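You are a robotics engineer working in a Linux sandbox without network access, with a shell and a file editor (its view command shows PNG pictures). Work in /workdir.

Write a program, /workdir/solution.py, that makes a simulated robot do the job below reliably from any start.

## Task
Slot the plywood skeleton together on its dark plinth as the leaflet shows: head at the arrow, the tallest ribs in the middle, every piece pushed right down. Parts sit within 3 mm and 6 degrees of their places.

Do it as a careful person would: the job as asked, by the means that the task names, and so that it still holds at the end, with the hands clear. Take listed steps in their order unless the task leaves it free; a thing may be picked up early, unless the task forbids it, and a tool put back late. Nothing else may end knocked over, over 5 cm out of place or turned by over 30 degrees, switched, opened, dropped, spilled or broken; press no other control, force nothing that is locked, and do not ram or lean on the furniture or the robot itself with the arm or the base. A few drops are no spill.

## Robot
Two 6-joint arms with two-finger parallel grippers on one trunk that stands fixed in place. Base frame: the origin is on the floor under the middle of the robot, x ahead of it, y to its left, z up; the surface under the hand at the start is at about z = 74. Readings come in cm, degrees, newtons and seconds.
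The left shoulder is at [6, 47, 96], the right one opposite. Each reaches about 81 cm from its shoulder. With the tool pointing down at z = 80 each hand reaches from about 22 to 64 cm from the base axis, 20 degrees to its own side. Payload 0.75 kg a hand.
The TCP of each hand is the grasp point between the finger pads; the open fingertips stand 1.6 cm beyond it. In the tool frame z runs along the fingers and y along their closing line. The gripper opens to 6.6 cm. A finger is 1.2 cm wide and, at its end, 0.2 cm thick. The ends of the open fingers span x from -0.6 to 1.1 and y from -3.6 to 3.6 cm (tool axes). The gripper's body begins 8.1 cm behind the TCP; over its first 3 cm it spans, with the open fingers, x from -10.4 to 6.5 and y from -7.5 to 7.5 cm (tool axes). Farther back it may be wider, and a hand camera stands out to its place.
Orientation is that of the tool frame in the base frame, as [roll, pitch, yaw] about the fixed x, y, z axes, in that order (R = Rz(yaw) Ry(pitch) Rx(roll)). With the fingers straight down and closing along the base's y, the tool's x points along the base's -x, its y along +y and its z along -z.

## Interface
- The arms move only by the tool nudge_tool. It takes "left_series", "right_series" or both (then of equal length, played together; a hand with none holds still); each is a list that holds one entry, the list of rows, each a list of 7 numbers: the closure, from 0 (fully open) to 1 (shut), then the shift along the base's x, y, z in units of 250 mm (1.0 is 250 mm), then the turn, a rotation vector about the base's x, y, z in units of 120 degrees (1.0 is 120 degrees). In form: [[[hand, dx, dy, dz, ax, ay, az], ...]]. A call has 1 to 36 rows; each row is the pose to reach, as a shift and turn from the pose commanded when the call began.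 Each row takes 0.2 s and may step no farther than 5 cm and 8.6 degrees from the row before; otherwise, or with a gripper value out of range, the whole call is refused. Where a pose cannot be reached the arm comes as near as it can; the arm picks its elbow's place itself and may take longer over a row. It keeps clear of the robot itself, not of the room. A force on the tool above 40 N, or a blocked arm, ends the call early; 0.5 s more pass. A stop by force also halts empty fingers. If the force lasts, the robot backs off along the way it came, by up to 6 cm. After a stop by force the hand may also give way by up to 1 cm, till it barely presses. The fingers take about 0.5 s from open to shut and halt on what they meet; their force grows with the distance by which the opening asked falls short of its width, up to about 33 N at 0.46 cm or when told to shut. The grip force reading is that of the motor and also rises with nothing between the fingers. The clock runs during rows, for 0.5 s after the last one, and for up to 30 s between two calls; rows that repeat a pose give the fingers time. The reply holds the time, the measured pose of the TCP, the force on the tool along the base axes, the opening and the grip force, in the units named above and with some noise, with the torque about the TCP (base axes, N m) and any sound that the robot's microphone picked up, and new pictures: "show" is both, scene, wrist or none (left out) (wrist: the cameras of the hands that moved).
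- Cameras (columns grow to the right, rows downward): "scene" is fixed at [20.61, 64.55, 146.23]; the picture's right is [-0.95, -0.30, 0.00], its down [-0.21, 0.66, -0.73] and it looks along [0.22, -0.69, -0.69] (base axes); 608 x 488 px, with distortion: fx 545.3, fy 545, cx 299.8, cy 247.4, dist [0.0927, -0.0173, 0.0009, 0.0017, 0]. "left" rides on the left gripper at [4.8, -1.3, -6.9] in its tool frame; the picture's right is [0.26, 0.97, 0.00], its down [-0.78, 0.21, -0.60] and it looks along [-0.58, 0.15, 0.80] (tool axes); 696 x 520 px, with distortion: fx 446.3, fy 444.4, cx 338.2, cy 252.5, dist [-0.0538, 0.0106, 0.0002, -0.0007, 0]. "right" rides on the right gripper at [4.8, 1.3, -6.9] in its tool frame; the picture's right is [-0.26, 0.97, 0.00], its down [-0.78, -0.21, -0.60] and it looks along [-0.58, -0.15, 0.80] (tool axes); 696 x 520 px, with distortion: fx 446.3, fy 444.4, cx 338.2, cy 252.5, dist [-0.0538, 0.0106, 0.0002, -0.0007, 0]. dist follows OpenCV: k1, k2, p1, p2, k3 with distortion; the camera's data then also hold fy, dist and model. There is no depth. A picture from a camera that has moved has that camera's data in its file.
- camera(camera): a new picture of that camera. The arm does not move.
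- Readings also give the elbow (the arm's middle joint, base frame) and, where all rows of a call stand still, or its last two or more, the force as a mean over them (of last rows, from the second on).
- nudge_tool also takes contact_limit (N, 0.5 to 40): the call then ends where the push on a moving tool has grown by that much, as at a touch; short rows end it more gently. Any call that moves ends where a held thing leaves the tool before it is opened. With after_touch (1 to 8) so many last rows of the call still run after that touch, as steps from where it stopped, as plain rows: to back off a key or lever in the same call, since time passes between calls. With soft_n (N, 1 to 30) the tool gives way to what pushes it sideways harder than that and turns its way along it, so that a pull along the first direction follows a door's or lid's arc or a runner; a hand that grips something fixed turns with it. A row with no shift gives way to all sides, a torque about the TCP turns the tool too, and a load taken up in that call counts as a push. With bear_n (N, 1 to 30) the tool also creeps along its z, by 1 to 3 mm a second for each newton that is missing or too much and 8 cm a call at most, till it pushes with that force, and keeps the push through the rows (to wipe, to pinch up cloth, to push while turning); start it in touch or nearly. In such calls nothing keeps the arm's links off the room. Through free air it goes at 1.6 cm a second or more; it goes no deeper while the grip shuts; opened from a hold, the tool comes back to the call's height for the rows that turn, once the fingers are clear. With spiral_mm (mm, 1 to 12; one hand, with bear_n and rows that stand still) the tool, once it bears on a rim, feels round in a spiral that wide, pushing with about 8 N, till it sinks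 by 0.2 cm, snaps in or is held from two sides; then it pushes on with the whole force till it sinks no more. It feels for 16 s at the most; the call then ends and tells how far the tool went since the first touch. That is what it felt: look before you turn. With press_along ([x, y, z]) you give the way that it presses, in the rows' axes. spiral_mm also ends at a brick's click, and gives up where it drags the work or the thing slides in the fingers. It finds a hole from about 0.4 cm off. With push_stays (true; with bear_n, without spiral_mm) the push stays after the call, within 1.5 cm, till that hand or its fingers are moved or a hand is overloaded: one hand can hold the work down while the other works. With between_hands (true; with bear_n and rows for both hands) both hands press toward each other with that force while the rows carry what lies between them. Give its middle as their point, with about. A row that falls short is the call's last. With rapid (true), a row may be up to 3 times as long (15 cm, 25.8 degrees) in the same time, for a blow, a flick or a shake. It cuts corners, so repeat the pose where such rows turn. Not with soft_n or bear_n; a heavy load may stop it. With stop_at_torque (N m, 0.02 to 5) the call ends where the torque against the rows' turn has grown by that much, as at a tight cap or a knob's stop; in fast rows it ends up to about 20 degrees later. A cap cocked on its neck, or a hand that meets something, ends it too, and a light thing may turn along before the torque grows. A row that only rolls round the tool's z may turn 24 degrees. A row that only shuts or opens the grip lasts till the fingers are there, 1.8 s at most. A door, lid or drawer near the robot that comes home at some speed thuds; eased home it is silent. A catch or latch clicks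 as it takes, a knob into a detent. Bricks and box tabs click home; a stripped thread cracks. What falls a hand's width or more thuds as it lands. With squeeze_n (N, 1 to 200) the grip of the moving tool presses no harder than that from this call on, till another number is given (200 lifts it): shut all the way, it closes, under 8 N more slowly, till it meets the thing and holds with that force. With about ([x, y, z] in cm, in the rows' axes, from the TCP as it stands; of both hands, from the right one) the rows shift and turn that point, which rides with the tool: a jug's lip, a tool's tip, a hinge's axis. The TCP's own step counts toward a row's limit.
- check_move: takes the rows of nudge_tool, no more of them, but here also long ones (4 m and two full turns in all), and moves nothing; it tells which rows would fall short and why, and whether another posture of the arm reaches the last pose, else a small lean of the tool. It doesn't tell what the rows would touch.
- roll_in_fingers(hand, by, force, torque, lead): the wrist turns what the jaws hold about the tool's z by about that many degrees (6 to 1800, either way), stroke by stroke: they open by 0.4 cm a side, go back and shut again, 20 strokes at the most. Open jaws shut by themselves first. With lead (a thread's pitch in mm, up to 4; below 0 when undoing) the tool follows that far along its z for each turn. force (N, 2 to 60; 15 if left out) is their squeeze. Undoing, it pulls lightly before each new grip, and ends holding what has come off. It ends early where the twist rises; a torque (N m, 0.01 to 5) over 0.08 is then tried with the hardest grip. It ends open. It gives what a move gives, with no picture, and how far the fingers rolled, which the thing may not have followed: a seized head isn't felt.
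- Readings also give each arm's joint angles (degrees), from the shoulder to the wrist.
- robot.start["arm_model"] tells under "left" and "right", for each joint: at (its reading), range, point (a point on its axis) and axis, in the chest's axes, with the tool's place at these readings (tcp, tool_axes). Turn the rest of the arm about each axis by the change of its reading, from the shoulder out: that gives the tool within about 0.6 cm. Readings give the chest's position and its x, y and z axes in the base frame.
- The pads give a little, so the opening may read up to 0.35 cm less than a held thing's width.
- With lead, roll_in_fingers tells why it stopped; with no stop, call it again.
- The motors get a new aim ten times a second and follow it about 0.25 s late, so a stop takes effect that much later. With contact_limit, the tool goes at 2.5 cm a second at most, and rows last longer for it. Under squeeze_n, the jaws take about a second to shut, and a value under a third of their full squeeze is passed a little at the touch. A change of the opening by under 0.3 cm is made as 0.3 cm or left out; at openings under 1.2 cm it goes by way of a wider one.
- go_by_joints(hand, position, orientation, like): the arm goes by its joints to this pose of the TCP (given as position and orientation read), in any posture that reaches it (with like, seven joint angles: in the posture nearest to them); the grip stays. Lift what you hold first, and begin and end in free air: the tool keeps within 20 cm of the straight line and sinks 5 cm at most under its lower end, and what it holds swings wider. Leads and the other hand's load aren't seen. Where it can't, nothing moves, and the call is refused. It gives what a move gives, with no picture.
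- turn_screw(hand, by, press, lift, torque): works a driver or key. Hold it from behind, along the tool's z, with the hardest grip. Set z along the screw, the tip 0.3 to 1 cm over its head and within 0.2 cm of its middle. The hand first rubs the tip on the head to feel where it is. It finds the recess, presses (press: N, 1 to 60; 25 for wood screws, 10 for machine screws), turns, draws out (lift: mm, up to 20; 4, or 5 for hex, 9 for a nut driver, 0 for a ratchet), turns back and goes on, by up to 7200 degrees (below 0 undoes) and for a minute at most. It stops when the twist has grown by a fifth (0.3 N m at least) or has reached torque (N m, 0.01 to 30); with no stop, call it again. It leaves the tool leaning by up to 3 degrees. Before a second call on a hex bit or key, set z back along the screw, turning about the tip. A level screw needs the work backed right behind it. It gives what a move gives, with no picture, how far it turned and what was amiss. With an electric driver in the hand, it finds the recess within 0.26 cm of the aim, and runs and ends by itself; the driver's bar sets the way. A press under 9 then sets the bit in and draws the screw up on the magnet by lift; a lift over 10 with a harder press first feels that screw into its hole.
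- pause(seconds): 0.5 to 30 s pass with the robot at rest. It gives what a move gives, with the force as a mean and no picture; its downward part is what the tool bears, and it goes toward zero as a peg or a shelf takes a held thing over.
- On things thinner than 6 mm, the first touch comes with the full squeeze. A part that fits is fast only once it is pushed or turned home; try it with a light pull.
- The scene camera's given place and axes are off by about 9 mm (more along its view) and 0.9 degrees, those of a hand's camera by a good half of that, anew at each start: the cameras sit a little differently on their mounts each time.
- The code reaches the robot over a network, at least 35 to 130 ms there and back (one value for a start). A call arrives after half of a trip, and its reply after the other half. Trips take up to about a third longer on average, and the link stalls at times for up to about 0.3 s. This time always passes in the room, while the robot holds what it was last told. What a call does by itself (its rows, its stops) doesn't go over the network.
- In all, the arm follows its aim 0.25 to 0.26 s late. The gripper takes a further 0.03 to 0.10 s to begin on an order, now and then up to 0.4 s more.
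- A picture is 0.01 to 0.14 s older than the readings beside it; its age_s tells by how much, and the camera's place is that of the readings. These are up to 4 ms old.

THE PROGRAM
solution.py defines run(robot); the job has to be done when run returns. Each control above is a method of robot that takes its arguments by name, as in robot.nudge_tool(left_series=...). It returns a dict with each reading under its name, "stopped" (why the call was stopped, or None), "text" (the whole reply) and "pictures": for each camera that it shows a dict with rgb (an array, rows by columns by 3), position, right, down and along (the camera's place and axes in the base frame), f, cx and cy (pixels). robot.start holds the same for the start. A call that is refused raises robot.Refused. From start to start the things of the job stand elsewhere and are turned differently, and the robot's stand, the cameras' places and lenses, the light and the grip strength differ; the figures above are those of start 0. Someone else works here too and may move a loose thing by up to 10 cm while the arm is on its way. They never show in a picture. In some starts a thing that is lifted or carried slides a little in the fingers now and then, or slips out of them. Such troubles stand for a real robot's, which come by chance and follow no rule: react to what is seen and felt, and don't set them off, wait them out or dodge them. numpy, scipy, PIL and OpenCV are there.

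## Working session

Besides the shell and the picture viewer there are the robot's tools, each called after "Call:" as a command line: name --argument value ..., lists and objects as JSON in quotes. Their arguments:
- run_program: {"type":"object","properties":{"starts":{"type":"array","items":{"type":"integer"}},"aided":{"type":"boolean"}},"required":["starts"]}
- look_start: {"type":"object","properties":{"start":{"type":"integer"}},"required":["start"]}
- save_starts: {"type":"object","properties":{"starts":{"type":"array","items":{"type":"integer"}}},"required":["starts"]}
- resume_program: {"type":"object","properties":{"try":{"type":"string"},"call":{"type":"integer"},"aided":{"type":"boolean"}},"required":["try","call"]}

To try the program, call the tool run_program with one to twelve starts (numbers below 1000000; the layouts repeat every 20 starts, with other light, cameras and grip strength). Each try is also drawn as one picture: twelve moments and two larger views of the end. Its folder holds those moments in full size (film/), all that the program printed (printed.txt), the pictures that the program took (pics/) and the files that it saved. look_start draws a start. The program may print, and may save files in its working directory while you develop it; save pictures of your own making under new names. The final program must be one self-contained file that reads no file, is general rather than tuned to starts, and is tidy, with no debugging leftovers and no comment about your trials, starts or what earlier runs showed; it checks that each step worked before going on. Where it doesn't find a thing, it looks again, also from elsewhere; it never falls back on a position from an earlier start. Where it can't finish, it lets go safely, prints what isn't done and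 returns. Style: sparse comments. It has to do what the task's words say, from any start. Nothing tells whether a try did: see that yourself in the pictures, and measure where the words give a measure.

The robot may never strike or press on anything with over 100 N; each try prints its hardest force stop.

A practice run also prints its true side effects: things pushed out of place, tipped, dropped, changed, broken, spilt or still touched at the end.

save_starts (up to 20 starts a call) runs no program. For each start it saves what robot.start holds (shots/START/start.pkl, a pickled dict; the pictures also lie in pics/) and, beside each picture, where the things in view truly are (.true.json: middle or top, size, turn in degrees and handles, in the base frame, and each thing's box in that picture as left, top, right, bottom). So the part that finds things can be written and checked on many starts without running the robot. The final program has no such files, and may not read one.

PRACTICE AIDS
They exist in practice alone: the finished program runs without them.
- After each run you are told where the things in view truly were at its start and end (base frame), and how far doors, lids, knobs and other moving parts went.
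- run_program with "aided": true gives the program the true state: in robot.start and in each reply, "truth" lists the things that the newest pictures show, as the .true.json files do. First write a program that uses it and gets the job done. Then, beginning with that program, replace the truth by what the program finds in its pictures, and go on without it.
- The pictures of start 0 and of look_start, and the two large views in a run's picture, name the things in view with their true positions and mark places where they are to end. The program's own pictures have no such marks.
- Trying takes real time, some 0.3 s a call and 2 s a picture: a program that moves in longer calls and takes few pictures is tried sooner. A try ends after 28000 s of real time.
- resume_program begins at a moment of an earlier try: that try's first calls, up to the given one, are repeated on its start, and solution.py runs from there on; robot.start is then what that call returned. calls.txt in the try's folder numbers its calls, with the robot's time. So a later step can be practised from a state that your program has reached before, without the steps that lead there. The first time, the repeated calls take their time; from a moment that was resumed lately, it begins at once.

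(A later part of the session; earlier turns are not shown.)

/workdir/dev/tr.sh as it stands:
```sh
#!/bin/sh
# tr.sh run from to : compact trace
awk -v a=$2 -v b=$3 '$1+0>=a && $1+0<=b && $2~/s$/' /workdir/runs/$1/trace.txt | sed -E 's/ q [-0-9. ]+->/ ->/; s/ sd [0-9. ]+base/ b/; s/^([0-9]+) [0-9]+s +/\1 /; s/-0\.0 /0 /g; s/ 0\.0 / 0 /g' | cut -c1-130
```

```bash
cd /workdir; cat src/f_find.py; cat dev/trace.py dev/dump.py dev/state.py
```

```text
# ---------------------------------------------------------------- finding things

CELL = 0.4
GRID_X, GRID_Y = np.arange(14, 82, CELL), np.arange(-60, 60, CELL)
ON_TABLE = np.array([1, 1, 0.01, 0.03, 0.03, 3.0])
IN_GROOVE = np.array([0.35, 0.04, 0.01, 1.2, 0.2, 0.6])
NUDGED = np.array([0.15, 0.15, 0.005, 0.02, 0.02, 0.7])
SEATED = np.array([0.06, 0.06, 0.15, 1.5, 1.2, 1.5])


def recalled(world, views):
    """Yields the views, each with the arms as they stood when it was taken."""
    now = world.reply
    try:
        for view in views:
            world.read(view.reply)
            yield view
    finally:
        world.read(now)


def mosaic(world, views, colours, height):
    """How much each spot at that height above the table shows one of the colours."""
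    total, count = 0.4 * 0.05, 0.05
    for view in recalled(world, views):
        shade = np.max([view.colours[colour] for colour in colours], 0)
        value, seen = view.plan(shade, inv(world.table.pose()) @ view.arm.camera.pose(), GRID_X[:, None], GRID_Y, height)
        total, count = total + value * seen, count + seen
    return (total / count).astype(np.float32)


def best_places(layers, count, yaws):
    """Matches layers of (map, [(polygon, weight)]) at all places; gives scores with poses on the table."""
    reach = int(max(norm(polygon, axis=1).max() for _, areas in layers for polygon, _ in areas) / CELL) + 1
    scores = []
    for yaw in yaws:
        score = 0
        for shade, areas in layers:
            kernel = np.zeros((2 * reach + 1,) * 2, np.float32)
            for polygon, weight in areas:
                mask = np.zeros(kernel.shape, np.uint8)
                corners = (np.array(polygon) @ rot((0, 0, yaw))[:2, :2].T / CELL + reach)[:, ::-1]
                cv2.fillPoly(mask, [np.round(corners * 16).astype(np.int32)], 1, shift=4)
                kernel += mask * np.float32(weight / mask.sum())
            score = score + cv2.filter2D(shade, -1, kernel, borderType=cv2.BORDER_CONSTANT)
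        scores.append(score)
    scores, places = np.array(scores), []
    for _ in range(count):
        k, i, j = np.unravel_index(scores.argmax(), scores.shape)
        places.append((scores[k, i, j], shift(GRID_X[i], GRID_Y[j]) @ turn(z=yaws[k])))
        scores[abs((yaws - yaws[k] + 180) % 360 - 180) < 25, max(i - 6, 0):i + 7, max(j - 6, 0):j + 7] = -9
    return places


def framed(width, depth, rim=1.0):
    """A filled rectangle that counts for a match, in a frame that counts against it."""
    sides = [(rectangle(k * (width + rim + 0.4) / 2, 0, rim, depth), -0.2) for k in (1, -1)]
    sides += [(rectangle(0, k * (depth + rim + 0.4) / 2, width, rim), -0.2) for k in (1, -1)]
    return [(rectangle(0, 0, width - 0.4, depth - 0.4), 1)] + sides


def plinth_places(world, views):
    yaws = np.arange(0, 360, 4)
    layers = [(mosaic(world, views, ['brown'], 1.4), framed(22.4, 10.8)),
              (mosaic(world, views, ['white'], 1.4), [(rectangle(-4.2, -4, 6.4, 1.6), 0.5)])]
    return best_places(layers, 2, yaws)


def rack_places(world, views, body):
    shade = mosaic(world, views, ['grey', 'wood'], body.shape.top)
    return best_places([(shade, framed(body.shape.length, body.shape.width))], 4, np.arange(-90, 90, 3))


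def leaflet_places(world, views):
    areas = [(rectangle(2, 0, 3.6, 41), 1), (rectangle(-2, 0, 3.6, 41), -1)]
    areas += [(rectangle(1, y, 2, 3), -0.2) for y in (-23, 23)]
    return best_places([(mosaic(world, views, ['white'], 0), areas)], 2, np.arange(-60, 61, 3))


def holder_places(world, views):
    def stripe(x0, x1, weight):
        return [(rectangle((x0 + x1) / 2, y, x1 - x0, 0.5), weight * w) for y, w in ((0, 1), (2.5, -0.25), (-2.5, -0.25))]

    upper = stripe(-15, 10, 1) + stripe(13, 18, -0.2) + stripe(-20, -16.5, -0.2)
    lower = stripe(8, 16, 0.4) + stripe(-18, -13, -0.2)
    layers = [(mosaic(world, views, ['wood'], z), areas) for z, areas in ((3.8, upper), (1.5, lower))]
    return best_places(layers, 4, np.arange(0, 360, 3))


def shown(view, shape, T):
    """A measure of how much of the shape is in the picture."""
    u = view.pixels(apply(inv(view.arm.camera.pose()) @ T, shape.points))
    return np.mean(view.inside(u) & view.at(view.free, u)) * np.ptp(u, axis=0).max() ** 0.3


def confirm(world, views, body, places, fitted, sigma=1.0, least=0.55):
    """Puts the body at that one of the places where its edges fit best."""
    def fit(place):
        body.attach(world.table, place, ON_TABLE * (sigma, sigma, 1, 1, 1, sigma))
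        return sum(share or 0 for view in recalled(world, views) for share in world.observe(view, fitted).values())

    before, best, every = world.snapshot(), (least, None), views
    for _, place in places:
        if any(other.parent is world.table and other is not body and other.shape.colour != 'wood' and
               other.shape.distance(apply(inv(other.local()) @ place, [(0, 0, 1)]), 2) < 2 for other in world.bodies):
            continue
        views = best_views(world, every, fitted[0].shape, world.table.pose() @ place @ fitted[0].offset(body), 3)
        score = fit(place) / len(views)
        if score > best[0]:
            best = score, world.snapshot()
        world.restore(before)
    if best[1]:
        world.restore(best[1])
    return bool(best[1])


def best_views(world, views, shape, T, count):
    ranks = [shown(view, shape, T) for view in recalled(world, views)]
    return [views[i] for i in np.argsort(ranks)[::-1][:count]]


def refit(world, views, bodies):
    """Fits the bodies in all the views; gives those that do not fit where they should show."""
    shares = [world.observe(view, bodies) for view in recalled(world, views)]
    return [body for body in bodies if np.mean([s[body] for s in shares if s[body] is not None] or 1) < 0.3]


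def still_there(world, views, body):
    if body.parent:
        body.loosen(NUDGED * 2)
    return bool(body.parent) and not refit(world, best_views(world, views, body.shape, body.pose(), 4), [body])


def weigh(world, views, part):
    """Fits the piece, and gives the evidence that it is there."""
    vote = 0
    for view in recalled(world, views):
        world.observe(view, [part], 0.4)
        vote += world.evidence(view, part, part.shape)
    return vote


def name_parts(world, views, racks, parts):
    """Matches the pieces to the outlines that stand in the racks' grooves."""
    x, z = np.meshgrid(np.arange(-5, 5, 0.2), np.arange(1.3, 13, 0.2))
    grooves = [(rack, shift(0, y, rack.shape.floor)) for rack in racks for y in rack.shape.grooves]
    wood = [[] for _ in grooves]
    for view in recalled(world, views):
        for found, (rack, local) in zip(wood, grooves):
            value, seen = view.plan(view.colours['wood'], inv(rack.pose() @ local) @ view.arm.camera.pose(), x, 0, z)
            found.append(np.where(seen, value, 0.8))
    wood = [np.sort(found, 0)[:2].mean(0) - 0.5 for found in wood]

    def mask(name, way, along):
        corners = (SHAPES[name].outline * (way, 1) + (along + 5, -1.3)) / 0.2
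        return cv2.fillPoly(np.zeros(x.shape, np.uint8), [np.round(corners * 16).astype(np.int32)], 1, shift=4)

    def stand(part, g, s):
        (rack, local), (way, along) = grooves[g], stands[s]
        part.attach(rack, local @ shift(along) @ turn(z=180 * (way < 0)), IN_GROOVE)

    names = np.array([part.name for part in parts])
    stands = [(way, along) for way in (1, -1) for along in np.arange(-2.4, 2.5, 0.2)]
    scores = {name: np.einsum('gij,sij->gs', wood, [mask(name, *stand) for stand in stands]) for name in sorted(set(names))}
    table = np.array([scores[name].max(1) for name in names])
    tenants = {g: parts[k] for g, k in zip(*linear_sum_assignment(-table.T))}
    for g, part in tenants.items():
        stand(part, g, scores[part.name][g].argmax())
    refit(world, views, list(tenants.values()))

    # The outlines overlap, so the likelier names are then weighed by their edges.
    before, votes, ways = world.snapshot(), np.full(table.shape, -999.0), {}
    for g, part in tenants.items():
        best = best_views(world, views, part.shape, part.pose(), 5)
        for name in (name for name in scores if name == part.name or scores[name][g].max() > table[:, g].max() - 60):
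            part.shape = SHAPES[name]
            halves = np.arange(len(stands)).reshape(2, -1)[:1 + (name not in SYMMETRIC)]
            for s in (half[scores[name][g, half].argmax()] for half in halves):
                stand(part, g, s)
                ways[name, g] = max(ways.get((name, g), (-999, 0)), (weigh(world, best, part), s))
                votes[names == name, g] = ways[name, g][0]
                world.restore(before)
        part.shape = SHAPES[part.name]
    for part in parts:
        part.parent = None
    for g, k in zip(*linear_sum_assignment(-np.maximum(votes, 0).T)):
        if votes[k, g] > 0:
            stand(parts[k], g, ways[names[k], g][1])
    refit(world, views, [part for part in parts if part.parent])
    return votes, table


def face_arrow(world, views, body):
    """Turns the plinth round if its white arrow shows at the other end."""
    inner = np.array([[4, 1, 1], [2, 2, 2], [1, 3, 2], [1, 2, 3]]) @ np.array(ARROW) / 6
    contrast = 0
    for view in recalled(world, views):
        camera = inv(body.pose()) @ view.arm.camera.pose()
        for way in (1, -1):
            white, seen = view.plan(view.colours['white'], camera, *(way * inner.T), 1.4)
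            contrast += way * (white * seen).sum()
    if contrast < 0:
        body.attach(world.table, body.local() @ turn(z=180), ON_TABLE * 0.3)
    return abs(contrast) > 1.5


def find_plinth(world, views, body):
    """Finds the plinth in one view, then brings the others into line with it, which calibrates the arms."""
    found = [(plinth_places(world, [view]), view) for view in views]
    before, best = world.snapshot(), (0.5, None)
    for places, first in sorted(found, key=lambda item: -item[0][0][0])[:4]:
        if confirm(world, [first], body, places, [body], 3, 0.85):
            shares = {}
            for least in (0.88, 0.88, 0.7):
                rest = [view for view in best_views(world, views, body.shape, body.pose(), None) if not shares.get(view)]
                shares.update({view: world.observe(view, [body], least)[body] for view in recalled(world, rest)})
            score = min(np.mean([share for view, share in shares.items() if share is not None and view.arm is arm] or 0)
                        for arm in world.arms)
            best = max(best, (score, world.snapshot()), key=lambda item: item[0])
        world.restore(before)
        if best[0] > 0.85:
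            break
    if best[1]:
        world.restore(best[1])
    return bool(best[1]) and face_arrow(world, views, body)


def find_rack(world, views, body):
    """Finds a rack, and then how far it extends."""
    body.shape = rack(7)
    if not confirm(world, views, body, rack_places(world, views, body), [body]):
        return False
    options = [(rack(count), shift(y=3.6 * k)) for count, ks in ((7, (-1, 0, 1)), (8, (-1.5, -0.5, 0.5, 1.5))) for k in ks]
    scores = np.zeros(len(options))
    for view in recalled(world, views):
        if world.observe(view, [body])[body]:
            scores += [world.evidence(view, body, *option) for option in options]
    body.shape, local = options[scores.argmax()]
    body.attach(world.table, body.local() @ local, ON_TABLE * 0.2)
    return True




# ---- dev tracing
LOG = open('trace.txt', 'w', buffering=1) if os.getcwd() != '/workdir' else open('/workdir/tmp/trace.txt', 'w', buffering=1)
SEE = 'see' if os.getcwd() != '/workdir' else '/workdir/tmp/see'
os.makedirs(SEE, exist_ok=True)
_sf = open('states.pkl' if os.getcwd() != '/workdir' else os.devnull, 'wb')
class Dbg: move = None; n = 0; job = None; skip = 0; tries = []; hook = None
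def F(v, k=2): return ' '.join('%.*f' % (k, x) for x in np.ravel(v))
def E6(e): return F(e[:3] * 10, 1) + ' |' + F(e[3:], 1)
def note(*a):
    w = Dbg.job.world
    LOG.write(' '.join(map(str, ('%d %.0fs' % (len(w.robot.log) - 1, w.reply['time_s']), *a))) + '\n')
_print = print
def print(*a):
    _print(len(Dbg.job.world.robot.log) - 1, *a); note('PRINT', *a)
    if sys.exc_info()[0]: traceback.print_exc(file=LOG)
def _overlay(world, view, point=None):
    scene = world.known(); world.draw(view, scene); C = inv(view.arm.camera.pose())
    im = (255 * (view.rgb / 255.) ** .75).astype(np.uint8)
    for i, b in enumerate(scene):
        M = C @ b.pose(); P = view.samples(b.shape, M, i, 5)[0]
        for x, y in np.round(view.pixels(apply(M, P))).astype(int): im[y, x] = (0, 255, 255) if b.shape.colour == 'wood' else (255, 0, 255)
    return im[::-1, ::-1, ::-1]
def wrap(cls, name=None):
    def deco(f):
        if name is None: old = globals()[cls]; globals()[cls] = lambda *a, **k: f(old, *a, **k)
        else: old = getattr(cls, name); setattr(cls, name, lambda *a, **k: f(old, *a, **k))
    return deco
AB = lambda n: {'tallest rib': 'A', 'tall rib': 'B', 'short rib': 'C', 'shortest rib': 'D'}.get(n, n[0])
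def show(m):
    L = m.grip.held
    return '%s %s w%.1f(%.1f,%.1f)t%.0f c%.1f' % (m.part.name, m.arm.side[0].upper(), m.grip.width, L[0, 3], L[2, 3], -np.arcsin(L[2, 0]) / RAD, m.cost)
def _doubt(w, part, base, seat):
    H = adjoint(shift(*-seat)) @ w.relative(part, base); return np.sqrt(np.diag(H @ w.P @ H.T))
@wrap(Job, '__init__')
def _(old, job, robot):
    Dbg.job = job; old(job, robot)
    if RESUME:
        S = [s for s in read_states(RESUME[0]) if s['n'] == RESUME[1] and s['tag'] != 'see'][0]
        _restore(job, S, robot.now); Dbg.skip = 2 * (S['tag'] == 'plan')
@wrap('see')
def _(old, arm, base, *more):
    job = Dbg.job; _dump(job, _sf, 'see'); s = old(arm, base, *more); m = Dbg.move; n = len(job.world.robot.log) - 1
    cv2.imwrite('%s/%04d.jpg' % (SEE, n), _overlay(job.world, arm.view), [1, 88])
    e = ''
    if m and m.place and base is m.place.base and (m.part.root() is base or m.part.parent is m.arm): e = ' err ' + E6(m.place.error(m.part)) + (' sunk %.1f' % (10 * (inv(m.place.pose()) @ base.pose() @ m.place.nominal)[2, 3]) if m.place.overhangs else '') + ' sd ' + F(_doubt(job.world, m.part, base, m.place.seat)[:3] * 10, 1) + ' base ' + F(base.local()[:2, 3]) + ' %.1f' % heading(base.local())
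    note(' see', arm.side[0], ''.join('-' if v is None else 'X' if v == 0 else str(min(int(v * 10), 9)) for v in s.values()) + e)
    return s
@wrap('pick')
def _(old, m, *a):
    Dbg.move = None; note('PICK', show(m)); old(m, *a); note(' gap %.2f' % m.arm.gap, E6(untwist(m.part.local() @ m.grip.held)))
    if Dbg.hook: Dbg.hook(m)
@wrap('plan')
def _(old, *a): Dbg.move = None; _dump(Dbg.job, _sf, 'plan'); return old(*a)
@wrap(Job, 'stow')
def _(old, job):
    if Dbg.skip: Dbg.skip -= 1; return
    Dbg.move = None; _dump(job, _sf, 'stow'); note('STOW'); old(job)
@wrap(Job, 'take_stock')
def _(old, job, stray):
    if Dbg.skip: Dbg.skip -= 1; return
    Dbg.move = None; _dump(job, _sf, 'stock'); note('STOCK'); old(job, stray)
    note(' racks', [''.join(AB(p.name) + ('' if p.name[:2] != 'sk' else '+-'[int((job.plinth.pose()[:3, 1] @ p.pose()[:3, 0]) < 0)]) for p in sorted((p for p in job.parts if p.parent is r), key=lambda p: abs(p.pose()[1, 3] - job.plinth.pose()[1, 3]))) for r in job.racks], [a.mount_found for a in job.world.arms])
@wrap('name_parts')
def _(old, world, views, racks, parts):
    _dump(Dbg.job, _sf, 'name'); votes, table = old(world, views, racks, parts); names = np.array([p.name for p in parts])
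    r, c = linear_sum_assignment(-votes.T); base = votes.T[r, c].sum(); m = []
    for g, k in zip(r, c):
        V = votes.copy(); V[names == names[k], g] = -999; a, b = linear_sum_assignment(-V.T); m.append(base - V.T[a, b].sum())
    note(' names views', len(views), 'margin', np.sort(m)[:3].astype(int), 'least', np.sort(votes.T[r, c])[:3].astype(int))
@wrap(Job, 'check')
def _(old, job, views):
    _dump(job, _sf, 'check'); f = old(job, views); P = [p for p in job.places if p.part]
    if P:
        E = np.array([untwist(about(-p.seat, inv(job.plinth.pose() @ p.nominal) @ p.part.pose())) for p in P]); note('CHECK faults', [p.name for p in f], 'worst', E6(abs(E).max(0)), 'at', abs(E).argmax(0))
        for i, v in enumerate(recalled(job.world, views)): cv2.imwrite('%s/%04d.jpg' % (SEE, 9000 + i), _overlay(job.world, v), [1, 88])
    return f
@wrap(Fitting, 'run')
def _(old, f):
    m = Dbg.move = f.move; note('PUT', m.place.base.name, F(m.place.nominal[:2, 3], 1)); Dbg.tries.append([AB(m.part.name), 0]); old(f)
@wrap(Fitting, 'hover')
def _(old, f): Dbg.tries[-1][1] += 1; old(f)
@wrap(Arm, 'glide')
def _(old, arm, path, *a, **k):
    old(arm, path, *a, **k); m = Dbg.move
    if m and m.place and m.arm is arm and m.part.parent is arm:
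        note('  mv%d lag %s q %s -> %s' % (len(path), F(offset(arm.hand(path[-1])[0], arm.pose())[:3] * 10, 1), F(arm.q - path[-1], 1), E6(m.place.error(m.part))))
@wrap('vantage')
def _(old, arm, frame, *a, **k):
    T = old(arm, frame, *a, **k); C = T @ arm.camera.local(); d = frame[:3, 3] - C[:3, 3]
    note(' vantage yaw %.0f dip %.0f dist %.0f' % (np.arctan2(d[1], d[0]) / RAD, -np.arcsin(d[2] / norm(d)) / RAD, norm(d))); return T
_run = run
def run(robot):
    t = time.time(); now = robot.start
    robot = Recorder(robot, *(REPLAY or (RESUME and (f'/workdir/runs/{RESUME[0]}/log.pkl', RESUME[1]))))
    if RESUME:
        for e in robot.old[1:]: robot.log.append(e)
        robot.now = next(e[2] for e in robot.old[::-1] if 'left_position' in e[2])
    try: _run(robot)
    except Exception: _print(traceback.format_exc().splitlines()[-1]); traceback.print_exc(file=LOG)
    finally: _print('real %.0f cpu %.0f' % (time.time() - t, time.process_time()), ' '.join('%s%d' % tuple(x) for x in Dbg.tries))
import sys
REPLAY = RESUME = ()

ARMSTATE = ('aim', 'lag', 'lag_doubt', 'opening', 'mount_found', 'q')
def _every(job): w = job.world; return w.bodies + [w.table] + w.arms + [a.camera for a in w.arms]
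def _dump(job, f, tag):
    w = job.world; every = _every(job); m = Dbg.move
    pickle.dump(dict(n=len(w.robot.log) - 1, tag=tag, x=w.x, P=w.P if tag != 'see' else w.P.astype(np.float32),
                     links=[(None if b.parent is None else every.index(b.parent), b.base, len(getattr(b.shape, 'grooves', []))) for b in w.bodies],
                     seated=[None if p.part is None else w.bodies.index(p.part) for p in job.places], arms=[{k: getattr(a, k) for k in ARMSTATE} for a in w.arms],
                     move=m and (w.bodies.index(m.part), m.arm.side)), f); f.flush()
def read_states(run):
    out = []
    with open(f'/workdir/runs/{run}/states.pkl', 'rb') as f:
        try:
            while True: out.append(pickle.load(f))
        except EOFError: return out
def _restore(job, S, reply):
    w = job.world; every = _every(job)
    for b, (par, base, g) in zip(w.bodies, S['links']):
        b.parent, b.base = None if par is None else every[par], base
        if b.name == 'rack': b.shape = rack(g)
    for a, d in zip(w.arms, S['arms']): a.__dict__.update(d)
    w.read(reply)
    w.x = S['x'].copy(); P = S['P'].astype(float); e, V = np.linalg.eigh((P + P.T) / 2); w.P = (V * np.maximum(e, 0)) @ V.T
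    for p, i in zip(job.places, S['seated']): p.part = None if i is None else w.bodies[i]
    job.held = S['move'] and w.bodies[S['move'][0]]
exec(open('/workdir/dev/lib.py').read(),globals())
exec(open('/workdir/dev/dump.py').read(),globals())
_cache={}
def state(run,n,tag=None):
    """job as dumped after call n (tag see/plan/stow/...); with the view of call n+1 if that is a picture"""
    if run not in _cache: _cache[run]=read_log(f'/workdir/runs/{run}/log.pkl'),read_states(run)
    log,S=_cache[run];S=[s for s in S if s['n']<=n and tag in (None,s['tag'])][-1];n=S['n']
    class Rb: start=_unpack(log[0][2])
    job=Job(Rb);w=job.world;job.log=log;job.n=n
    _restore(job,S,next(e[2] for e in log[n::-1] if 'left_position' in e[2]))
    if n+1<len(log) and log[n+1][0]=='camera':
        side=log[n+1][1]['camera'];return job,w.look(w.arms[side=='right'],_unpack(log[n+1][2])['pictures'][side])
    return job,None
def views_of(job,a,b):
    """the pictures of calls a..b"""
    w=job.world;out=[];now=w.reply
    for i in range(a,min(b+1,len(job.log))):
        if job.log[i][0]=='camera':
            w.read(next(e[2] for e in job.log[i::-1] if 'left_position' in e[2]));side=job.log[i][1]['camera']
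            out.append(w.look(w.arms[side=='right'],_unpack(job.log[i][2])['pictures'][side]));out[-1].n=i
    w.read(now);return out
```

```bash
cd /workdir; ls runs | tr '\n' ' '; for r in runs/02[0-4]_*; do echo "== $r"; grep -v '^$' $r/printed.txt | cut -c1-170 | tail -n 7; done
```

```text
002_start4 003_start0 004_start14 005_start14 005_start9 006_start14 007_start14 008_start10 008_start2 008_start5 008_start9 009_start14 009_start3 010_start14 010_start3 010_start9 011_start0 011_start14 011_start3 011_start5 011_start7 011_start9 012_start7 013_start1 013_start10 013_start11 013_start12 013_start13 013_start2 013_start3 013_start4 013_start6 013_start8 014_start4 015_start4 016_start4 017_start4 018_start4 019_start4 020_start13 021_start13 022_start13 023_start15 023_start16 023_start17 023_start18 023_start19 023_start20 023_start21 023_start22 023_start23 023_start24 024_start25 024_start27 024_start28 024_start29 024_start32 024_start39 024_start41 == runs/020_start13
666.8 [46.37, -4.35, 83.84] 0.59 3.0 None [('p', 78.0), ('p', 78.1), ('b', 80.8), ('t', 81.2), ('t', 80.2)]
667.9 [46.35, -4.3, 83.78] 0.59 2.6 None [('p', 78.0), ('p', 78.0), ('b', 80.8), ('t', 81.2), ('t', 80.2)]
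669.3 [46.34, -4.39, 83.6] 0.52 32.8 None [('p', 78.0), ('p', 78.1), ('b', 81.3), ('t', 81.1), ('t', 79.9)]
670.3 [46.34, -4.41, 83.61] 0.52 32.9 None [('p', 78.0), ('p', 78.0), ('b', 81.3), ('t', 81.1), ('t', 79.9)]
671.4 [46.34, -4.5, 83.52] 0.52 32.8 None [('p', 78.0), ('p', 78.1), ('b', 81.6), ('t', 81.0), ('t', 79.8)]
672.4 [46.33, -4.51, 83.52] 0.52 33.0 None [('p', 78.0), ('p', 78.1), ('b', 81.6), ('t', 81.0), ('t', 79.8)]
673.4 [46.34, -4.52, 83.52] 0.52 33.1 None [('p', 78.0), ('p', 78.1), ('b', 81.6), ('t', 81.0), ('t', 79.8)]
== runs/021_start13
608.9 [45.92, -6.83, 84.81] 0.58 3.4 None [('p', 78.0), ('p', 78.0), ('b', 80.8), ('t', 76.5), ('t', 81.9)]
610.5 [45.97, -6.68, 84.33] 0.58 3.2 None [('p', 78.0), ('p', 78.0), ('b', 80.8), ('t', 76.5), ('t', 81.4)]
611.5 [45.96, -6.71, 84.12] 0.58 3.1 None [('p', 78.0), ('p', 78.0), ('b', 80.8), ('t', 76.5), ('t', 81.2)]
612.5 [45.96, -6.69, 83.98] 0.58 4.3 None [('p', 78.0), ('p', 78.0), ('b', 80.8), ('t', 76.5), ('t', 81.0)]
613.5 [45.94, -6.67, 83.73] 0.58 3.6 None [('p', 78.0), ('p', 78.0), ('b', 80.8), ('t', 76.5), ('t', 80.8)]
614.5 [45.93, -6.68, 83.44] 0.58 3.9 None [('p', 78.0), ('p', 78.0), ('b', 80.8), ('t', 76.5), ('t', 80.5)]
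616.6 [45.52, -6.87, 84.78] 0.58 2.5 None [('p', 78.0), ('p', 78.0), ('b', 80.8), ('t', 76.5), ('t', 81.7)]
== runs/022_start13
611.1 [45.98, -6.61, 83.5] 0.58 4.0 None [('p', 78.0), ('p', 78.0), ('b', 80.8), ('t', 76.5), ('t', 80.5)]
612.1 [45.94, -6.66, 83.09] 0.58 3.9 None [('p', 78.0), ('p', 78.0), ('b', 80.9), ('t', 76.5), ('t', 80.2)]
613.1 [45.94, -6.65, 83.04] 0.58 3.8 None [('p', 78.0), ('p', 78.0), ('b', 81.0), ('t', 76.5), ('t', 80.1)]
614.1 [45.95, -6.6, 83.0] 0.58 3.3 None [('p', 78.0), ('p', 78.1), ('b', 81.1), ('t', 76.5), ('t', 80.1)]
615.6 [45.93, -6.71, 82.57] 0.59 3.3 None [('p', 78.0), ('p', 78.0), ('b', 81.1), ('t', 76.5), ('t', 80.1)]
616.6 [45.95, -6.67, 82.48] 0.59 4.3 None [('p', 78.0), ('p', 78.1), ('b', 81.2), ('t', 76.5), ('t', 80.0)]
619.5 [45.38, -6.83, 84.25] 0.59 2.9 None [('p', 78.2), ('p', 78.0), ('b', 80.9), ('t', 76.5), ('t', 81.8)]
== runs/023_start15
== runs/023_start16
320 Trouble: the left arm was stopped: stopped in row 8 (left hand): the held thing left the tool; the commanded pose is now the measured one.
321 Trouble while putting back: the short rib slipped out of the fingers.
652 Trouble: the skull half does not sit in its place.
741 The skeleton is complete.
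real 2564 cpu 257 p1 p6 b1 A1 A1 B1 B1 C1 C1 D1 D2 t1 t1 t1 n1 s1 s1 s1
== runs/023_start17
448 Trouble: the right arm was stopped: out of reach.
730 The skeleton is complete.
real 2553 cpu 237 p1 p1 b1 A1 A1 B1 B2 C1 C1 D1 D1 t1 t1 t1 t1 t1 n1 s1 s2 s1
== runs/023_start18
616 The skeleton is complete.
real 2290 cpu 215 p1 p3 b1 A1 A1 B1 B1 C1 C1 D1 D1 t1 t1 t1 n1 s1 s1 s1
== runs/023_start19
503 Trouble: the right arm finds no free way.
503 Trouble: the right arm finds no free way.
503 Trouble: the right arm finds no free way.
503 Trouble: the right arm finds no free way.
503 Trouble: the right arm finds no free way.
505 Not done: the skull half is not in its place; the skull half is not in its place.
real 2129 cpu 209 p2 p1 b1 A1 A1 B1 B1 C1 C2 D1 D1 t1 t1 t1 n1
== runs/023_start20
832 Trouble: the skull half was not found.
872 Trouble: the skull half was not found.
912 Trouble: the skull half was not found.
952 Trouble: the skull half was not found.
992 Trouble: the skull half was not found.
993 Not done: the skull half is not in its place; the skull half is not in its place.
real 3032 cpu 311 p2 p2 b1 A1 A1 B3 B1 C3 C1 D1 D1 t1 t1 t1 n1 s3
== runs/023_start21
527 Trouble: the right arm finds no free way.
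527 Trouble: the right arm finds no free way.
527 Trouble: the right arm finds no free way.
527 Trouble: the right arm finds no free way.
527 Trouble: the right arm finds no free way.
529 Not done: the neck crosspiece is not in its place; the skull half is not in its place; the skull half is not in its place.
real 2137 cpu 206 p1 p1 b1 A1 A1 B1 B1 C2 C1 D1 D1 t1 t1 t1 n2
== runs/023_start22
== runs/023_start23
655 The skeleton is complete.
real 2397 cpu 223 p2 p1 b1 A1 A1 B1 B1 C1 C3 D1 D1 t1 t1 t1 n1 s2 s1 s1
== runs/023_start24
== runs/024_start25
490 Trouble: the left arm cannot reach there.
684 The skeleton is complete.
real 1113 cpu 142 p1 p1 b1 A1 A1 B1 B2 C1 C1 D1 D1 D1 t1 t1 t1 n1 s1 s1 s2
== runs/024_start27
22 Trouble: a rack was not found.
42 Trouble: a rack was not found.
410 Trouble: the shortest rib or its place does not show where it should.
798 The skeleton is complete.
real 1306 cpu 169 p1 p2 b1 A1 A1 B1 B1 B1 C1 C1 D1 D1 D1 D1 t1 t1 t1 n1 s1 s2 s3
== runs/024_start28
747 Trouble: the tail bone was not found.
785 Trouble: the tail bone was not found.
825 Trouble: the tail bone was not found.
863 Trouble: the tail bone was not found.
901 Trouble: the tail bone was not found.
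902 Not done: the tail bone is not in its place; the neck crosspiece is not in its place; the skull half is not in its place; the skull half is not in its place.
real 1555 cpu 234 p1 p1 b1 A1 A1 B2 B1 C1 C1 D1 D1 D1 D1 D1 t1 t0 t1 t1 t1
== runs/024_start29
857 Trouble: the skull half was not found.
895 Trouble: the skull half was not found.
935 Trouble: the skull half was not found.
975 Trouble: the skull half was not found.
1013 Trouble: the skull half was not found.
1014 Not done: the skull half is not in its place.
real 1591 cpu 191 p1 p1 b1 A1 A1 A1 B1 B1 C1 C1 D1 D2 t1 t1 t2 n1 s3 s1 s1 s1
== runs/024_start32
622 The skeleton is complete.
real 1023 cpu 131 p1 p1 b1 A1 A1 B1 B1 C1 C1 D2 D2 t1 t1 t1 n1 n1 s1 s1 s1
== runs/024_start39
584 Trouble: the pair of legs was not found.
622 Trouble: the pair of legs was not found.
660 Trouble: the pair of legs was not found.
698 Trouble: the pair of legs was not found.
736 Trouble: the pair of legs was not found.
737 Not done: the pair of legs is not in its place; the pair of legs is not in its place; the backbone is not in its place; the tallest rib is not in its place; the talle
real 1523 cpu 367 p1 p7 b1 A1 A1 B2 B4 B0
== runs/024_start41
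557 Trouble: the pair of legs was not found.
595 Trouble: the pair of legs was not found.
633 Trouble: the pair of legs was not found.
671 Trouble: the pair of legs was not found.
709 Trouble: the pair of legs was not found.
710 Not done: the pair of legs is not in its place; the backbone is not in its place; the tallest rib is not in its place; the tallest rib is not in its place; the tall r
real 1494 cpu 353 p1 p1 b1 A1 A1 A1 B1 B1 C2 C1 D1 D1
```

```bash
cd /workdir; cat dev/blocks.py dev/synth.py tmp/spot.py; diff tmp/src_023/i_job.py src/i_job.py | head -150
```

```text
import re,sys,glob
import numpy as np
ok=[];n=0
for f in sorted(glob.glob('runs/%s*/trace.txt'%sys.argv[1])):
    L=open(f).read().split('\n');name='';att=[]
    ev=[]
    for l in L:
        m=re.match(r'(\d+) \d+s +(.*)',l)
        if not m: continue
        t=m.group(2)
        if t.startswith('PICK'): name=t[5:];ev=[];blocked=False
        if t.startswith('PUT'): slot='plinth' in t and 'legs' not in name;ev=[];n+=slot
        v=re.search(r'(?:->|err) (\S+) (\S+) (\S+) \|(\S+) (\S+) (\S+)',t)
        if v and slot and t[:2] in('mv','se'):
            e=[float(x) for x in v.groups()];ev.append((int(m.group(1)),t[:3],e))
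            if t[:2]=='mv' and len(ev)>3 and e[2]>22 and ev[-2][2][2]<16 and ev[-2][1]=='see':
                print(f.split('/')[1][4:],name[:24],' ; '.join('%d %s %.1f %.1f %.0f'%(k,s[:1],*x[:3]) for k,s,x in ev[-7:-1] if x[2]<23))
print(n)
exec(open('/workdir/dev/lib.py').read())
import json
ORDER=[['pair of legs','shortest rib','tall rib','short rib','skull half','shortest rib','tail bone','tallest rib'],['pair of legs','neck crosspiece','tallest rib','tail bone','short rib','tall rib','skull half']]
def synth(n):
    class Rb: start=pickle.load(open(f'/workdir/shots/{n}/start.pkl','rb'))
    w=World(Rb);T={}
    for f in glob.glob(f'/workdir/shots/{n}/pics/*.true.json'):
        d=json.load(open(f))
        for t in (d if isinstance(d,list) else d.get('things',d.get('truth'))): T[(t['name'],tuple(t['centre']))]=t
    T=list(T.values());get=lambda n:[t for t in T if t['name']==n];Z=np.full(6,.01)
    on=lambda t,yaw:shift(*t['centre'][:2])@turn(z=yaw)
    t=get('dark plinth')[0];pl=w.add('plinth',plinth()).attach(w.table,on(t,t['yaw']),Z)
    t=get('backbone')[0];ho=w.add('holder',holder()).attach(w.table,on(t,t['yaw'])@shift(-1.2),Z);parts=[w.add('backbone',SHAPES['backbone']).attach(ho,shift(z=1.2),Z)]
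    w.add('leaflet',leaflet()).attach(w.table,ho.local()@shift(0,4.5)@turn(z=90),Z)
    racks=[]
    for t,names,s in zip(sorted(get('pair of legs'),key=lambda t:-t['centre'][1]),ORDER,(1,-1)):
        r=w.add('rack',rack(len(names))).attach(w.table,on(t,t['yaw']+90)@shift(0,s*(len(names)-1)*1.8),Z);racks.append(r)
        for nm,y in zip(names,r.shape.grooves[::s]): parts.append(w.add(nm,SHAPES[nm]).attach(r,shift(1.15*(nm=='skull half'),y,.5),Z))
    for a in w.arms: w.look(a,Rb.start['pictures'][a.side])
    return w,pl,racks,parts
def show(m):
    L=m.grip.local;return '%s%s(%.1f,%.1f)t%.0f%s=%.1f'%(m.arm.side[0].upper(),'e' if m.grip.width>.7 else 'f',abs(L[0,3]),L[2,3],-np.arcsin(L[2,0])/RAD,'l%.0f'%(np.arcsin(L[1,2])/RAD) if abs(L[1,2])>.01 and m.grip.width<.7 else '',m.cost)
if __name__=='__main__':
  for n in map(int,sys.argv[1:]):
    w,pl,racks,parts=synth(n);out=[];t0=time.time()
    for step in leaflet_steps(pl):
        while free:=[p for p in step if not p.part]:
            cand=[p for p in parts if p.name==free[0].name and p.root() is not pl]
            try: ms=plan(w,cand,free,racks)
            except Trouble as e: out.append('FAIL');m=Move(None,cand[0],None,free[0],None,0)
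            else: out.append('>'.join(map(show,ms)));m=ms[-1]
            m.place.part=m.part.attach(pl,m.place.nominal,np.full(6,.01))
    print(n,'%.0fs'%(time.time()-t0),' '.join(out[2:]).replace('(0.0,','(').replace('f(','('),flush=True)
__name__='x'
exec(open('/workdir/dev/synth.py').read())
w,pl,racks,parts=synth(0);arm=w.arms[0]
S=SHAPES['tallest rib'];O=(S.outline*100).astype(np.float32)
for x,z in((1.5,3.6),(1.5,4.1),(1.2,4.3),(1.8,3.6),(1.9,3.2),(2.0,3.4),(2.1,3.0),(1.9,2.8),(2.1,2.6),(2.2,2.2)):
    out=[]
    for tilt in (5,10,15,20,25,35,45):
        T=hand_at((-x,0,z),0,tilt);P=apply(T,arm.cloud(1.25))
        out.append('%.2f'%min(S.distance(P+(0,2,0),2),S.distance(P+(0,2,2),2),S.distance(P+(0,2,3.5),2)))
    print(x,z,'depth %.2f'%(cv2.pointPolygonTest(O,(x*100,z*100),True)/100),*out, 'cam x',apply(hand_at((-x,0,z),0,15),(6.2,0,-9)))
73c73
<         self.watcher, self.vantages = self.world.other(self.arm), []
---
>         self.watcher, self.vantages, self.aside = self.world.other(self.arm), [], 0.0
85,87d84
<     def settle(self, goal, tries, free=True):
<         self.arm.settle(goal, 0.08, apply(self.part.local(), self.place.seat), tries, free)
< 
101,102c98,103
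<         self.see(self.watcher)
<         return self.error()
---
>         for again in range(3):
>             if again:
>                 self.watch([self.arm.pose()])
>             if self.see(self.watcher)[self.part]:
>                 return self.error()
>         raise Trouble(f'the {self.part.name} does not show in the fingers')
121c122
<             self.watch([self.hand(min(self.lead, 1.5), *self.slant), self.hand(self.lead, *self.slant), self.hand(0)])
---
>             self.watch([self.hand(0.8, *self.slant), self.hand(self.lead, *self.slant), self.hand(0)])
129,130c130,132
<         self.arm.move(self.hand(self.lead + 0.45, *self.slant))
<         self.see(self.arm)
---
>         arm = self.arm
>         arm.move(self.hand(self.lead + 0.45, *self.slant))
>         self.see(arm)
132,145c134,158
<         self.settle(self.hand(self.lead + 0.4, *self.slant), 5)
< 
<     def into_slot(self, aside):
<         self.arm.move(self.hand(1.7), 0.4, False)
<         self.look()
<         self.settle(self.hand(1.6, aside), 3, False)
<         if not self.place.overhangs:
<             self.arm.move(self.hand(0.1, aside), 0.3, False)
<             return self.look()[2] < 0.6
<         self.arm.jaws(0, 1)  # held this lightly, a blocked piece slides in the fingers rather than tip the skeleton
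<         for lift in (0.75, 0.55, 0.35, 0.15):
<             self.arm.move(self.hand(min(lift, self.error()[2] - 0.05), aside * (lift > 0.6)), 0.2, False)
<             expected, height = self.error()[2], self.look()[2]
<             if height < 0.25 or height > max(expected + 0.15, 0.85):
---
>         goal, seat = self.hand(self.lead + 0.4, *self.slant), apply(self.part.local(), self.place.seat)
>         arm.settle(goal, 0.08, seat)
>         if arm.miss(goal, seat) > 0.5 or arm.solve(self.hand(0), arm.q)[1] > 0.1:
>             raise Trouble(f'the {self.part.name} cannot be held over its place with this grip')
> 
>     def lower(self, lift, gain=0.0):
>         """Goes down over the slot; with a gain, learns how far the arm drifts along the backbone."""
>         self.arm.move(self.hand(lift, self.aside), 0.3, False)
>         self.aside = np.clip(self.aside - gain * self.error()[1], -0.35, 0.35)
> 
>     def into_slot(self):
>         self.lower(1.75, 0.4)
>         error = self.look()
>         for lift in (1.65, 1.55, 1.5):
>             if norm(error[:2]) > 0.1 or error[2] > 2:
>                 self.lower(lift, 0.35)
>                 error = self.error()
>         if norm(error[:2]) > 0.4:
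>             return False
>         if self.place.overhangs:
>             self.arm.jaws(0, 1)  # held this lightly, a blocked piece slides in the fingers rather than tip the skeleton
>         for lift in (0.75, 0.55, 0.35, 0.15) if self.place.overhangs else (0.1,):
>             self.lower(min(lift, error[2] - 0.05))
>             expected, error = self.error()[2], self.look()
>             if error[2] < 0.25 or error[2] > max(expected + 0.15, 0.85):
147c160,162
<         return height < 0.6
---
>             self.aside *= error[2] > 0.85
>         self.aside -= 0.1 * np.sign(error[1]) * (abs(error[1]) > 0.1)
>         return error[2] < 0.6
159c174
<         if abs(error[0]) > 0.22 or abs(error[1]) > 0.2:
---
>         if abs(error[0]) > 0.22 + self.place.play or abs(error[1]) > 0.2:
183a199,203
>     def withdraw(self):
>         if self.arm.load():
>             self.arm.jaws(0)
>             self.arm.move(raised(self.arm.pose(), max(self.lead + 0.5 - self.error()[2], 0.1)), 0.5, False)
> 
185,186c205
<         arm = self.arm
<         arm.hold(self.part, self.part.local() @ self.move.flip)
---
>         self.arm.hold(self.part, self.part.local() @ self.move.flip)
188c207
<         for attempt, aside in enumerate((0, 0, 0.2, -0.2, 0, 0.3, -0.3, 0)):
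---
>         for attempt in range(8):
192,195c211,215
<             if self.into_slot(aside) if self.place.supports else self.into_mortise():
<                 return self.let_go()
<             arm.jaws(0)
<             arm.move(raised(arm.pose(), self.lead + 0.5 - self.error()[2]), 0.5, False)
---
>             try:
>                 if self.into_slot() if self.place.supports else self.into_mortise():
>                     return self.let_go()
>             finally:
>                 self.withdraw()
```

```bash
cd /workdir; grep -H CHECK runs/02[34]_*/trace.txt | cut -c6-170 | awk -F: '{a[$1]=$0} END{for(k in a) print a[k]}' | sort; ls runs/024_start32; tail -c 1500 runs/024_start32/calls.txt | cut -c1-200 | tail -n 3
```

```text
023_start16/trace.txt:740 1386s CHECK faults [] worst 0.4 1.0 0.7 |2.6 5.3 1.8 at [ 7  1  7 13 15 10]
023_start17/trace.txt:729 1302s CHECK faults [] worst 0.7 1.6 0.4 |1.4 4.1 3.7 at [11  1 11 13 14 10]
023_start18/trace.txt:615 1063s CHECK faults [] worst 0.5 1.3 0.2 |2.0 4.5 2.1 at [15 10 15 13 14 10]
023_start20/trace.txt:974 1879s CHECK faults [] worst 0.8 0.5 0.4 |0.4 0.2 1.1 at [13  0  7  2  0 10]
023_start23/trace.txt:654 1131s CHECK faults [] worst 0.7 0.5 0.3 |1.9 4.4 3.5 at [11 15 11 13 14  9]
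024_start25/trace.txt:683 1112s CHECK faults [] worst 0.4 0.5 0.4 |2.9 5.7 1.4 at [15 15 14 13 15 10]
024_start27/trace.txt:797 1325s CHECK faults [] worst 0.7 0.9 0.6 |2.9 5.3 0.8 at [11  1 14 13 14  1]
024_start28/trace.txt:885 1719s CHECK faults [] worst 0.7 0.3 0.2 |0.4 0.3 3.7 at [11  0  4  8  8  7]
024_start29/trace.txt:997 1791s CHECK faults [] worst 0.9 1.6 0.7 |4.1 5.3 3.7 at [12 12 12 12 14 12]
024_start32/trace.txt:621 1054s CHECK faults [] worst 0.4 0.6 0.6 |2.7 5.3 0.9 at [15  9 14 13 15 10]
024_start41/trace.txt:693 1555s CHECK faults [] worst 0.3 0.5 0.4 |3.4 0.3 0.0 at [0 0 0 0 0 0]
calls.txt
film
film.png
log.pkl
pics
printed.txt
see
solution.py
states.pkl
trace.txt
620 1053.8 s nudge_tool
621 1053.8 s camera
622 1059.8 s nudge_tool
```

```bash
cd /workdir; dev/tr.sh 024_start28 515 640 | cut -c1-150 | head -120
```

```text
515 see l 699
520 gap 0.48 -1.1 0 0.2 |0.0 -0.4 0.0
520 PUT rack 0 10.8
521 mv15 lag -2.2 -0.9 3.5 -> -2.4 -3.7 27.8 |-10.3 0.2 0.1
521 vantage yaw 7 dip 42 dist 33
522 PRINT Trouble: the right arm was stopped: out of reach.
522 STOW
523 PUT rack 0 12.6
524 mv15 lag -0.4 -1.3 -2.7 -> -0.4 -4.0 21.3 |-9.8 0 -0.5
524 vantage yaw 95 dip 28 dist 33
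527 see l 7-9 err -2.3 -3.0 20.0 |-9.9 0.1 -0.3 b 27.90 24.60 -3.3
528 see r 989 err -2.3 -3.0 19.3 |-9.9 0.4 -0.3 b 27.95 24.61 -3.3
529 mv1 lag -2.0 1.0 -0.4 -> -2.5 -1.8 13.1 |-9.8 0.8 -0.0
530 see l 7-9 err -2.4 -1.7 13.2 |-9.8 0.7 0 b 27.95 24.61 -3.3
531 see r 989 err -2.2 -1.8 12.9 |-9.8 0.7 0 b 27.96 24.61 -3.2
532 mv1 lag 0 0.1 -0.7 -> 0 -2.6 12.3 |-9.8 0.1 0.0
533 mv5 lag 0.9 -2.3 1.5 -> 1.2 1.7 6.1 |-10.2 -0.3 0.2
534 see r 989 err 1.5 0.4 6.2 |-12.0 -0.7 -0.2 b 27.97 24.67 -3.1
535 mv6 lag 3.2 0.3 1.5 -> 3.1 0.8 1.3 |-0.2 -0.3 0.4
536 see r 988 err 4.4 -1.7 0.6 |-3.0 -2.1 -1.9 b 27.99 24.77 -3.1
537 mv5 lag 4.2 -1.0 3.7 -> 4.7 -1.0 0.8 |-0.3 -0.8 -0.1
540 see r 988 err 4.0 0.1 -1.2 |-4.1 -2.0 -4.8 b 27.99 24.78 -3.1
540 STOCK
563 CHECK faults [] worst 0.6 0.3 0.1 |0.3 0.3 3.8 at [11 11 11 11 11  7]
579 names views 17 margin [ 467  467 1235] least [170 175 236]
579 racks ['ns+', 's+t'] [np.float64(0.9926470588235294), np.float64(0.9779411764705882)]
579 PICK tail bone L w0.6(0.0,3.1)t0 c0.3
581 see l 7-9
586 gap 0.48 -1.7 0 -0.2 |0.0 -0.5 0.0
586 PUT rack 0 10.8
588 mv15 lag -3.2 -0.2 1.6 -> -3.5 -2.8 25.8 |-10.1 0.5 -0.5
588 vantage yaw 7 dip 42 dist 33
590 see l 89-9 err -5.4 -2.7 24.7 |-10.2 0.7 -0.6 b 28.46 -7.07 4.4
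591 see r X888 err -5.5 -2.7 24.8 |-10.2 0.6 -0.6 b 28.44 -7.04 4.3
592 mv2 lag 2.0 0.6 1.9 -> 2.2 -2.3 15.4 |-9.9 -0.3 0.3
593 see l 89-8 err 2.1 -2.6 15.4 |-9.9 -0.3 0.4 b 28.44 -7.02 4.3
594 see r X779 err 2.2 -2.7 15.5 |-9.8 -0.3 0.4 b 28.45 -7.03 4.2
595 mv1 lag 0.6 -1.4 1.6 -> 0.5 -4.5 14.7 |-10.4 0 -0.1
596 mv1 lag -0.8 0.8 -1.4 -> -0.8 -1.8 11.6 |-9.8 0.3 0.1
597 mv1 lag 0.3 1.0 -1.7 -> 0.4 -1.6 11.3 |-9.7 0 -0.1
598 mv1 lag 0.8 -1.3 0.4 -> 0.8 -4.3 13.4 |-10.3 -0.2 -0.1
599 mv1 lag 0.4 -1.0 0.6 -> 0.4 -4.0 13.6 |-10.3 -0.1 -0.2
600 mv5 lag 0.3 -3.1 3.3 -> 0.1 0.6 7.9 |-10.7 -0.1 0.1
601 see r X777 err -0.4 0.8 8.1 |-10.5 -0.1 0.1 b 28.48 -7.00 4.3
602 mv6 lag 0.7 0.1 1.1 -> 0.8 0.7 0.7 |-0.1 -0.1 0.4
603 see r X77- err 0.4 0.8 0.7 |-0.1 -0.1 0.5 b 28.50 -7.00 4.2
603 vantage yaw 127 dip 28 dist 27
606 mv3 lag 1.0 -0.5 -0.1 -> 2.0 -0.8 13.4 |-0.2 -0.2 0.3
606 PRINT Trouble: the right arm was stopped: out of reach.
606 STOW
607 PUT rack 0 12.6
608 mv17 lag -0.7 1.0 -0.5 -> -0.9 -1.7 23.6 |-9.5 0.2 0.1
608 vantage yaw 95 dip 28 dist 33
610 see l 7-9 err -1.4 -1.3 22.3 |-9.8 0.2 0.1 b 27.95 24.80 -3.2
611 see r 989 err -1.2 -1.4 21.5 |-9.9 0.3 0.1 b 27.97 24.82 -3.2
612 mv1 lag 0.5 -0.8 0.6 -> 0.4 -3.5 14.1 |-9.9 0.2 0.2
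613 see l 7-9 err 0.4 -3.4 14.2 |-9.9 0.2 0.2 b 27.97 24.83 -3.2
614 see r 999 err 0.4 -3.6 13.7 |-9.9 0.3 0.1 b 27.97 24.83 -3.2
615 mv1 lag 0.6 -0.8 -0.6 -> 0.7 -3.7 12.4 |-10.2 -0.1 -0.2
616 mv1 lag 1.1 -1.0 0 -> 1.4 -3.9 13.1 |-10.3 -0.4 -0.3
617 mv1 lag -0.9 0.7 0.5 -> -1.1 -2.1 13.5 |-9.9 0.3 0.3
618 mv1 lag -0.3 0.7 -1.1 -> -0.4 -2.0 11.9 |-9.9 0.1 -0.4
619 mv1 lag -0.4 -0.2 -0.8 -> -0.5 -3.0 12.3 |-10.1 0.2 0.6
620 mv5 lag 1.0 -3.8 2.9 -> 1.5 0 7.5 |-10.7 -0.6 -0.1
621 see r 989 err 1.2 -1.1 8.1 |-12.0 -0.1 -0.5 b 28.00 24.84 -3.1
622 mv1 lag 0.4 -1.7 -0.8 -> 0.6 5.3 3.8 |-10.1 -0.2 0.1
623 see r 989 err 1.0 -1.3 4.3 |-11.0 -0.1 -0.8 b 28.02 25.42 -2.9
624 mv1 lag -1.4 -1.1 -0.2 -> -1.3 8.9 4.3 |-10.0 -0.2 -0.2
625 see r XX8 err -1.2 7.9 4.8 |-11.3 0.7 0.1 b 28.02 25.42 -2.9
627 mv2 lag 1.5 0.4 0.3 -> 0.8 9.0 13.8 |-11.2 -0.1 -0.2
627 PRINT Trouble while putting back: the right camera finds no place to look from.
628 mv15 lag 0.9 2.5 1.5 -> 271.8 -129.7 28.1 |-11.1 0 -0.1
629 mv7 lag 0.7 -2.0 2.0 -> 272.3 -134.8 -1.3 |-11.4 -0.3 -0.2
630 STOCK
```

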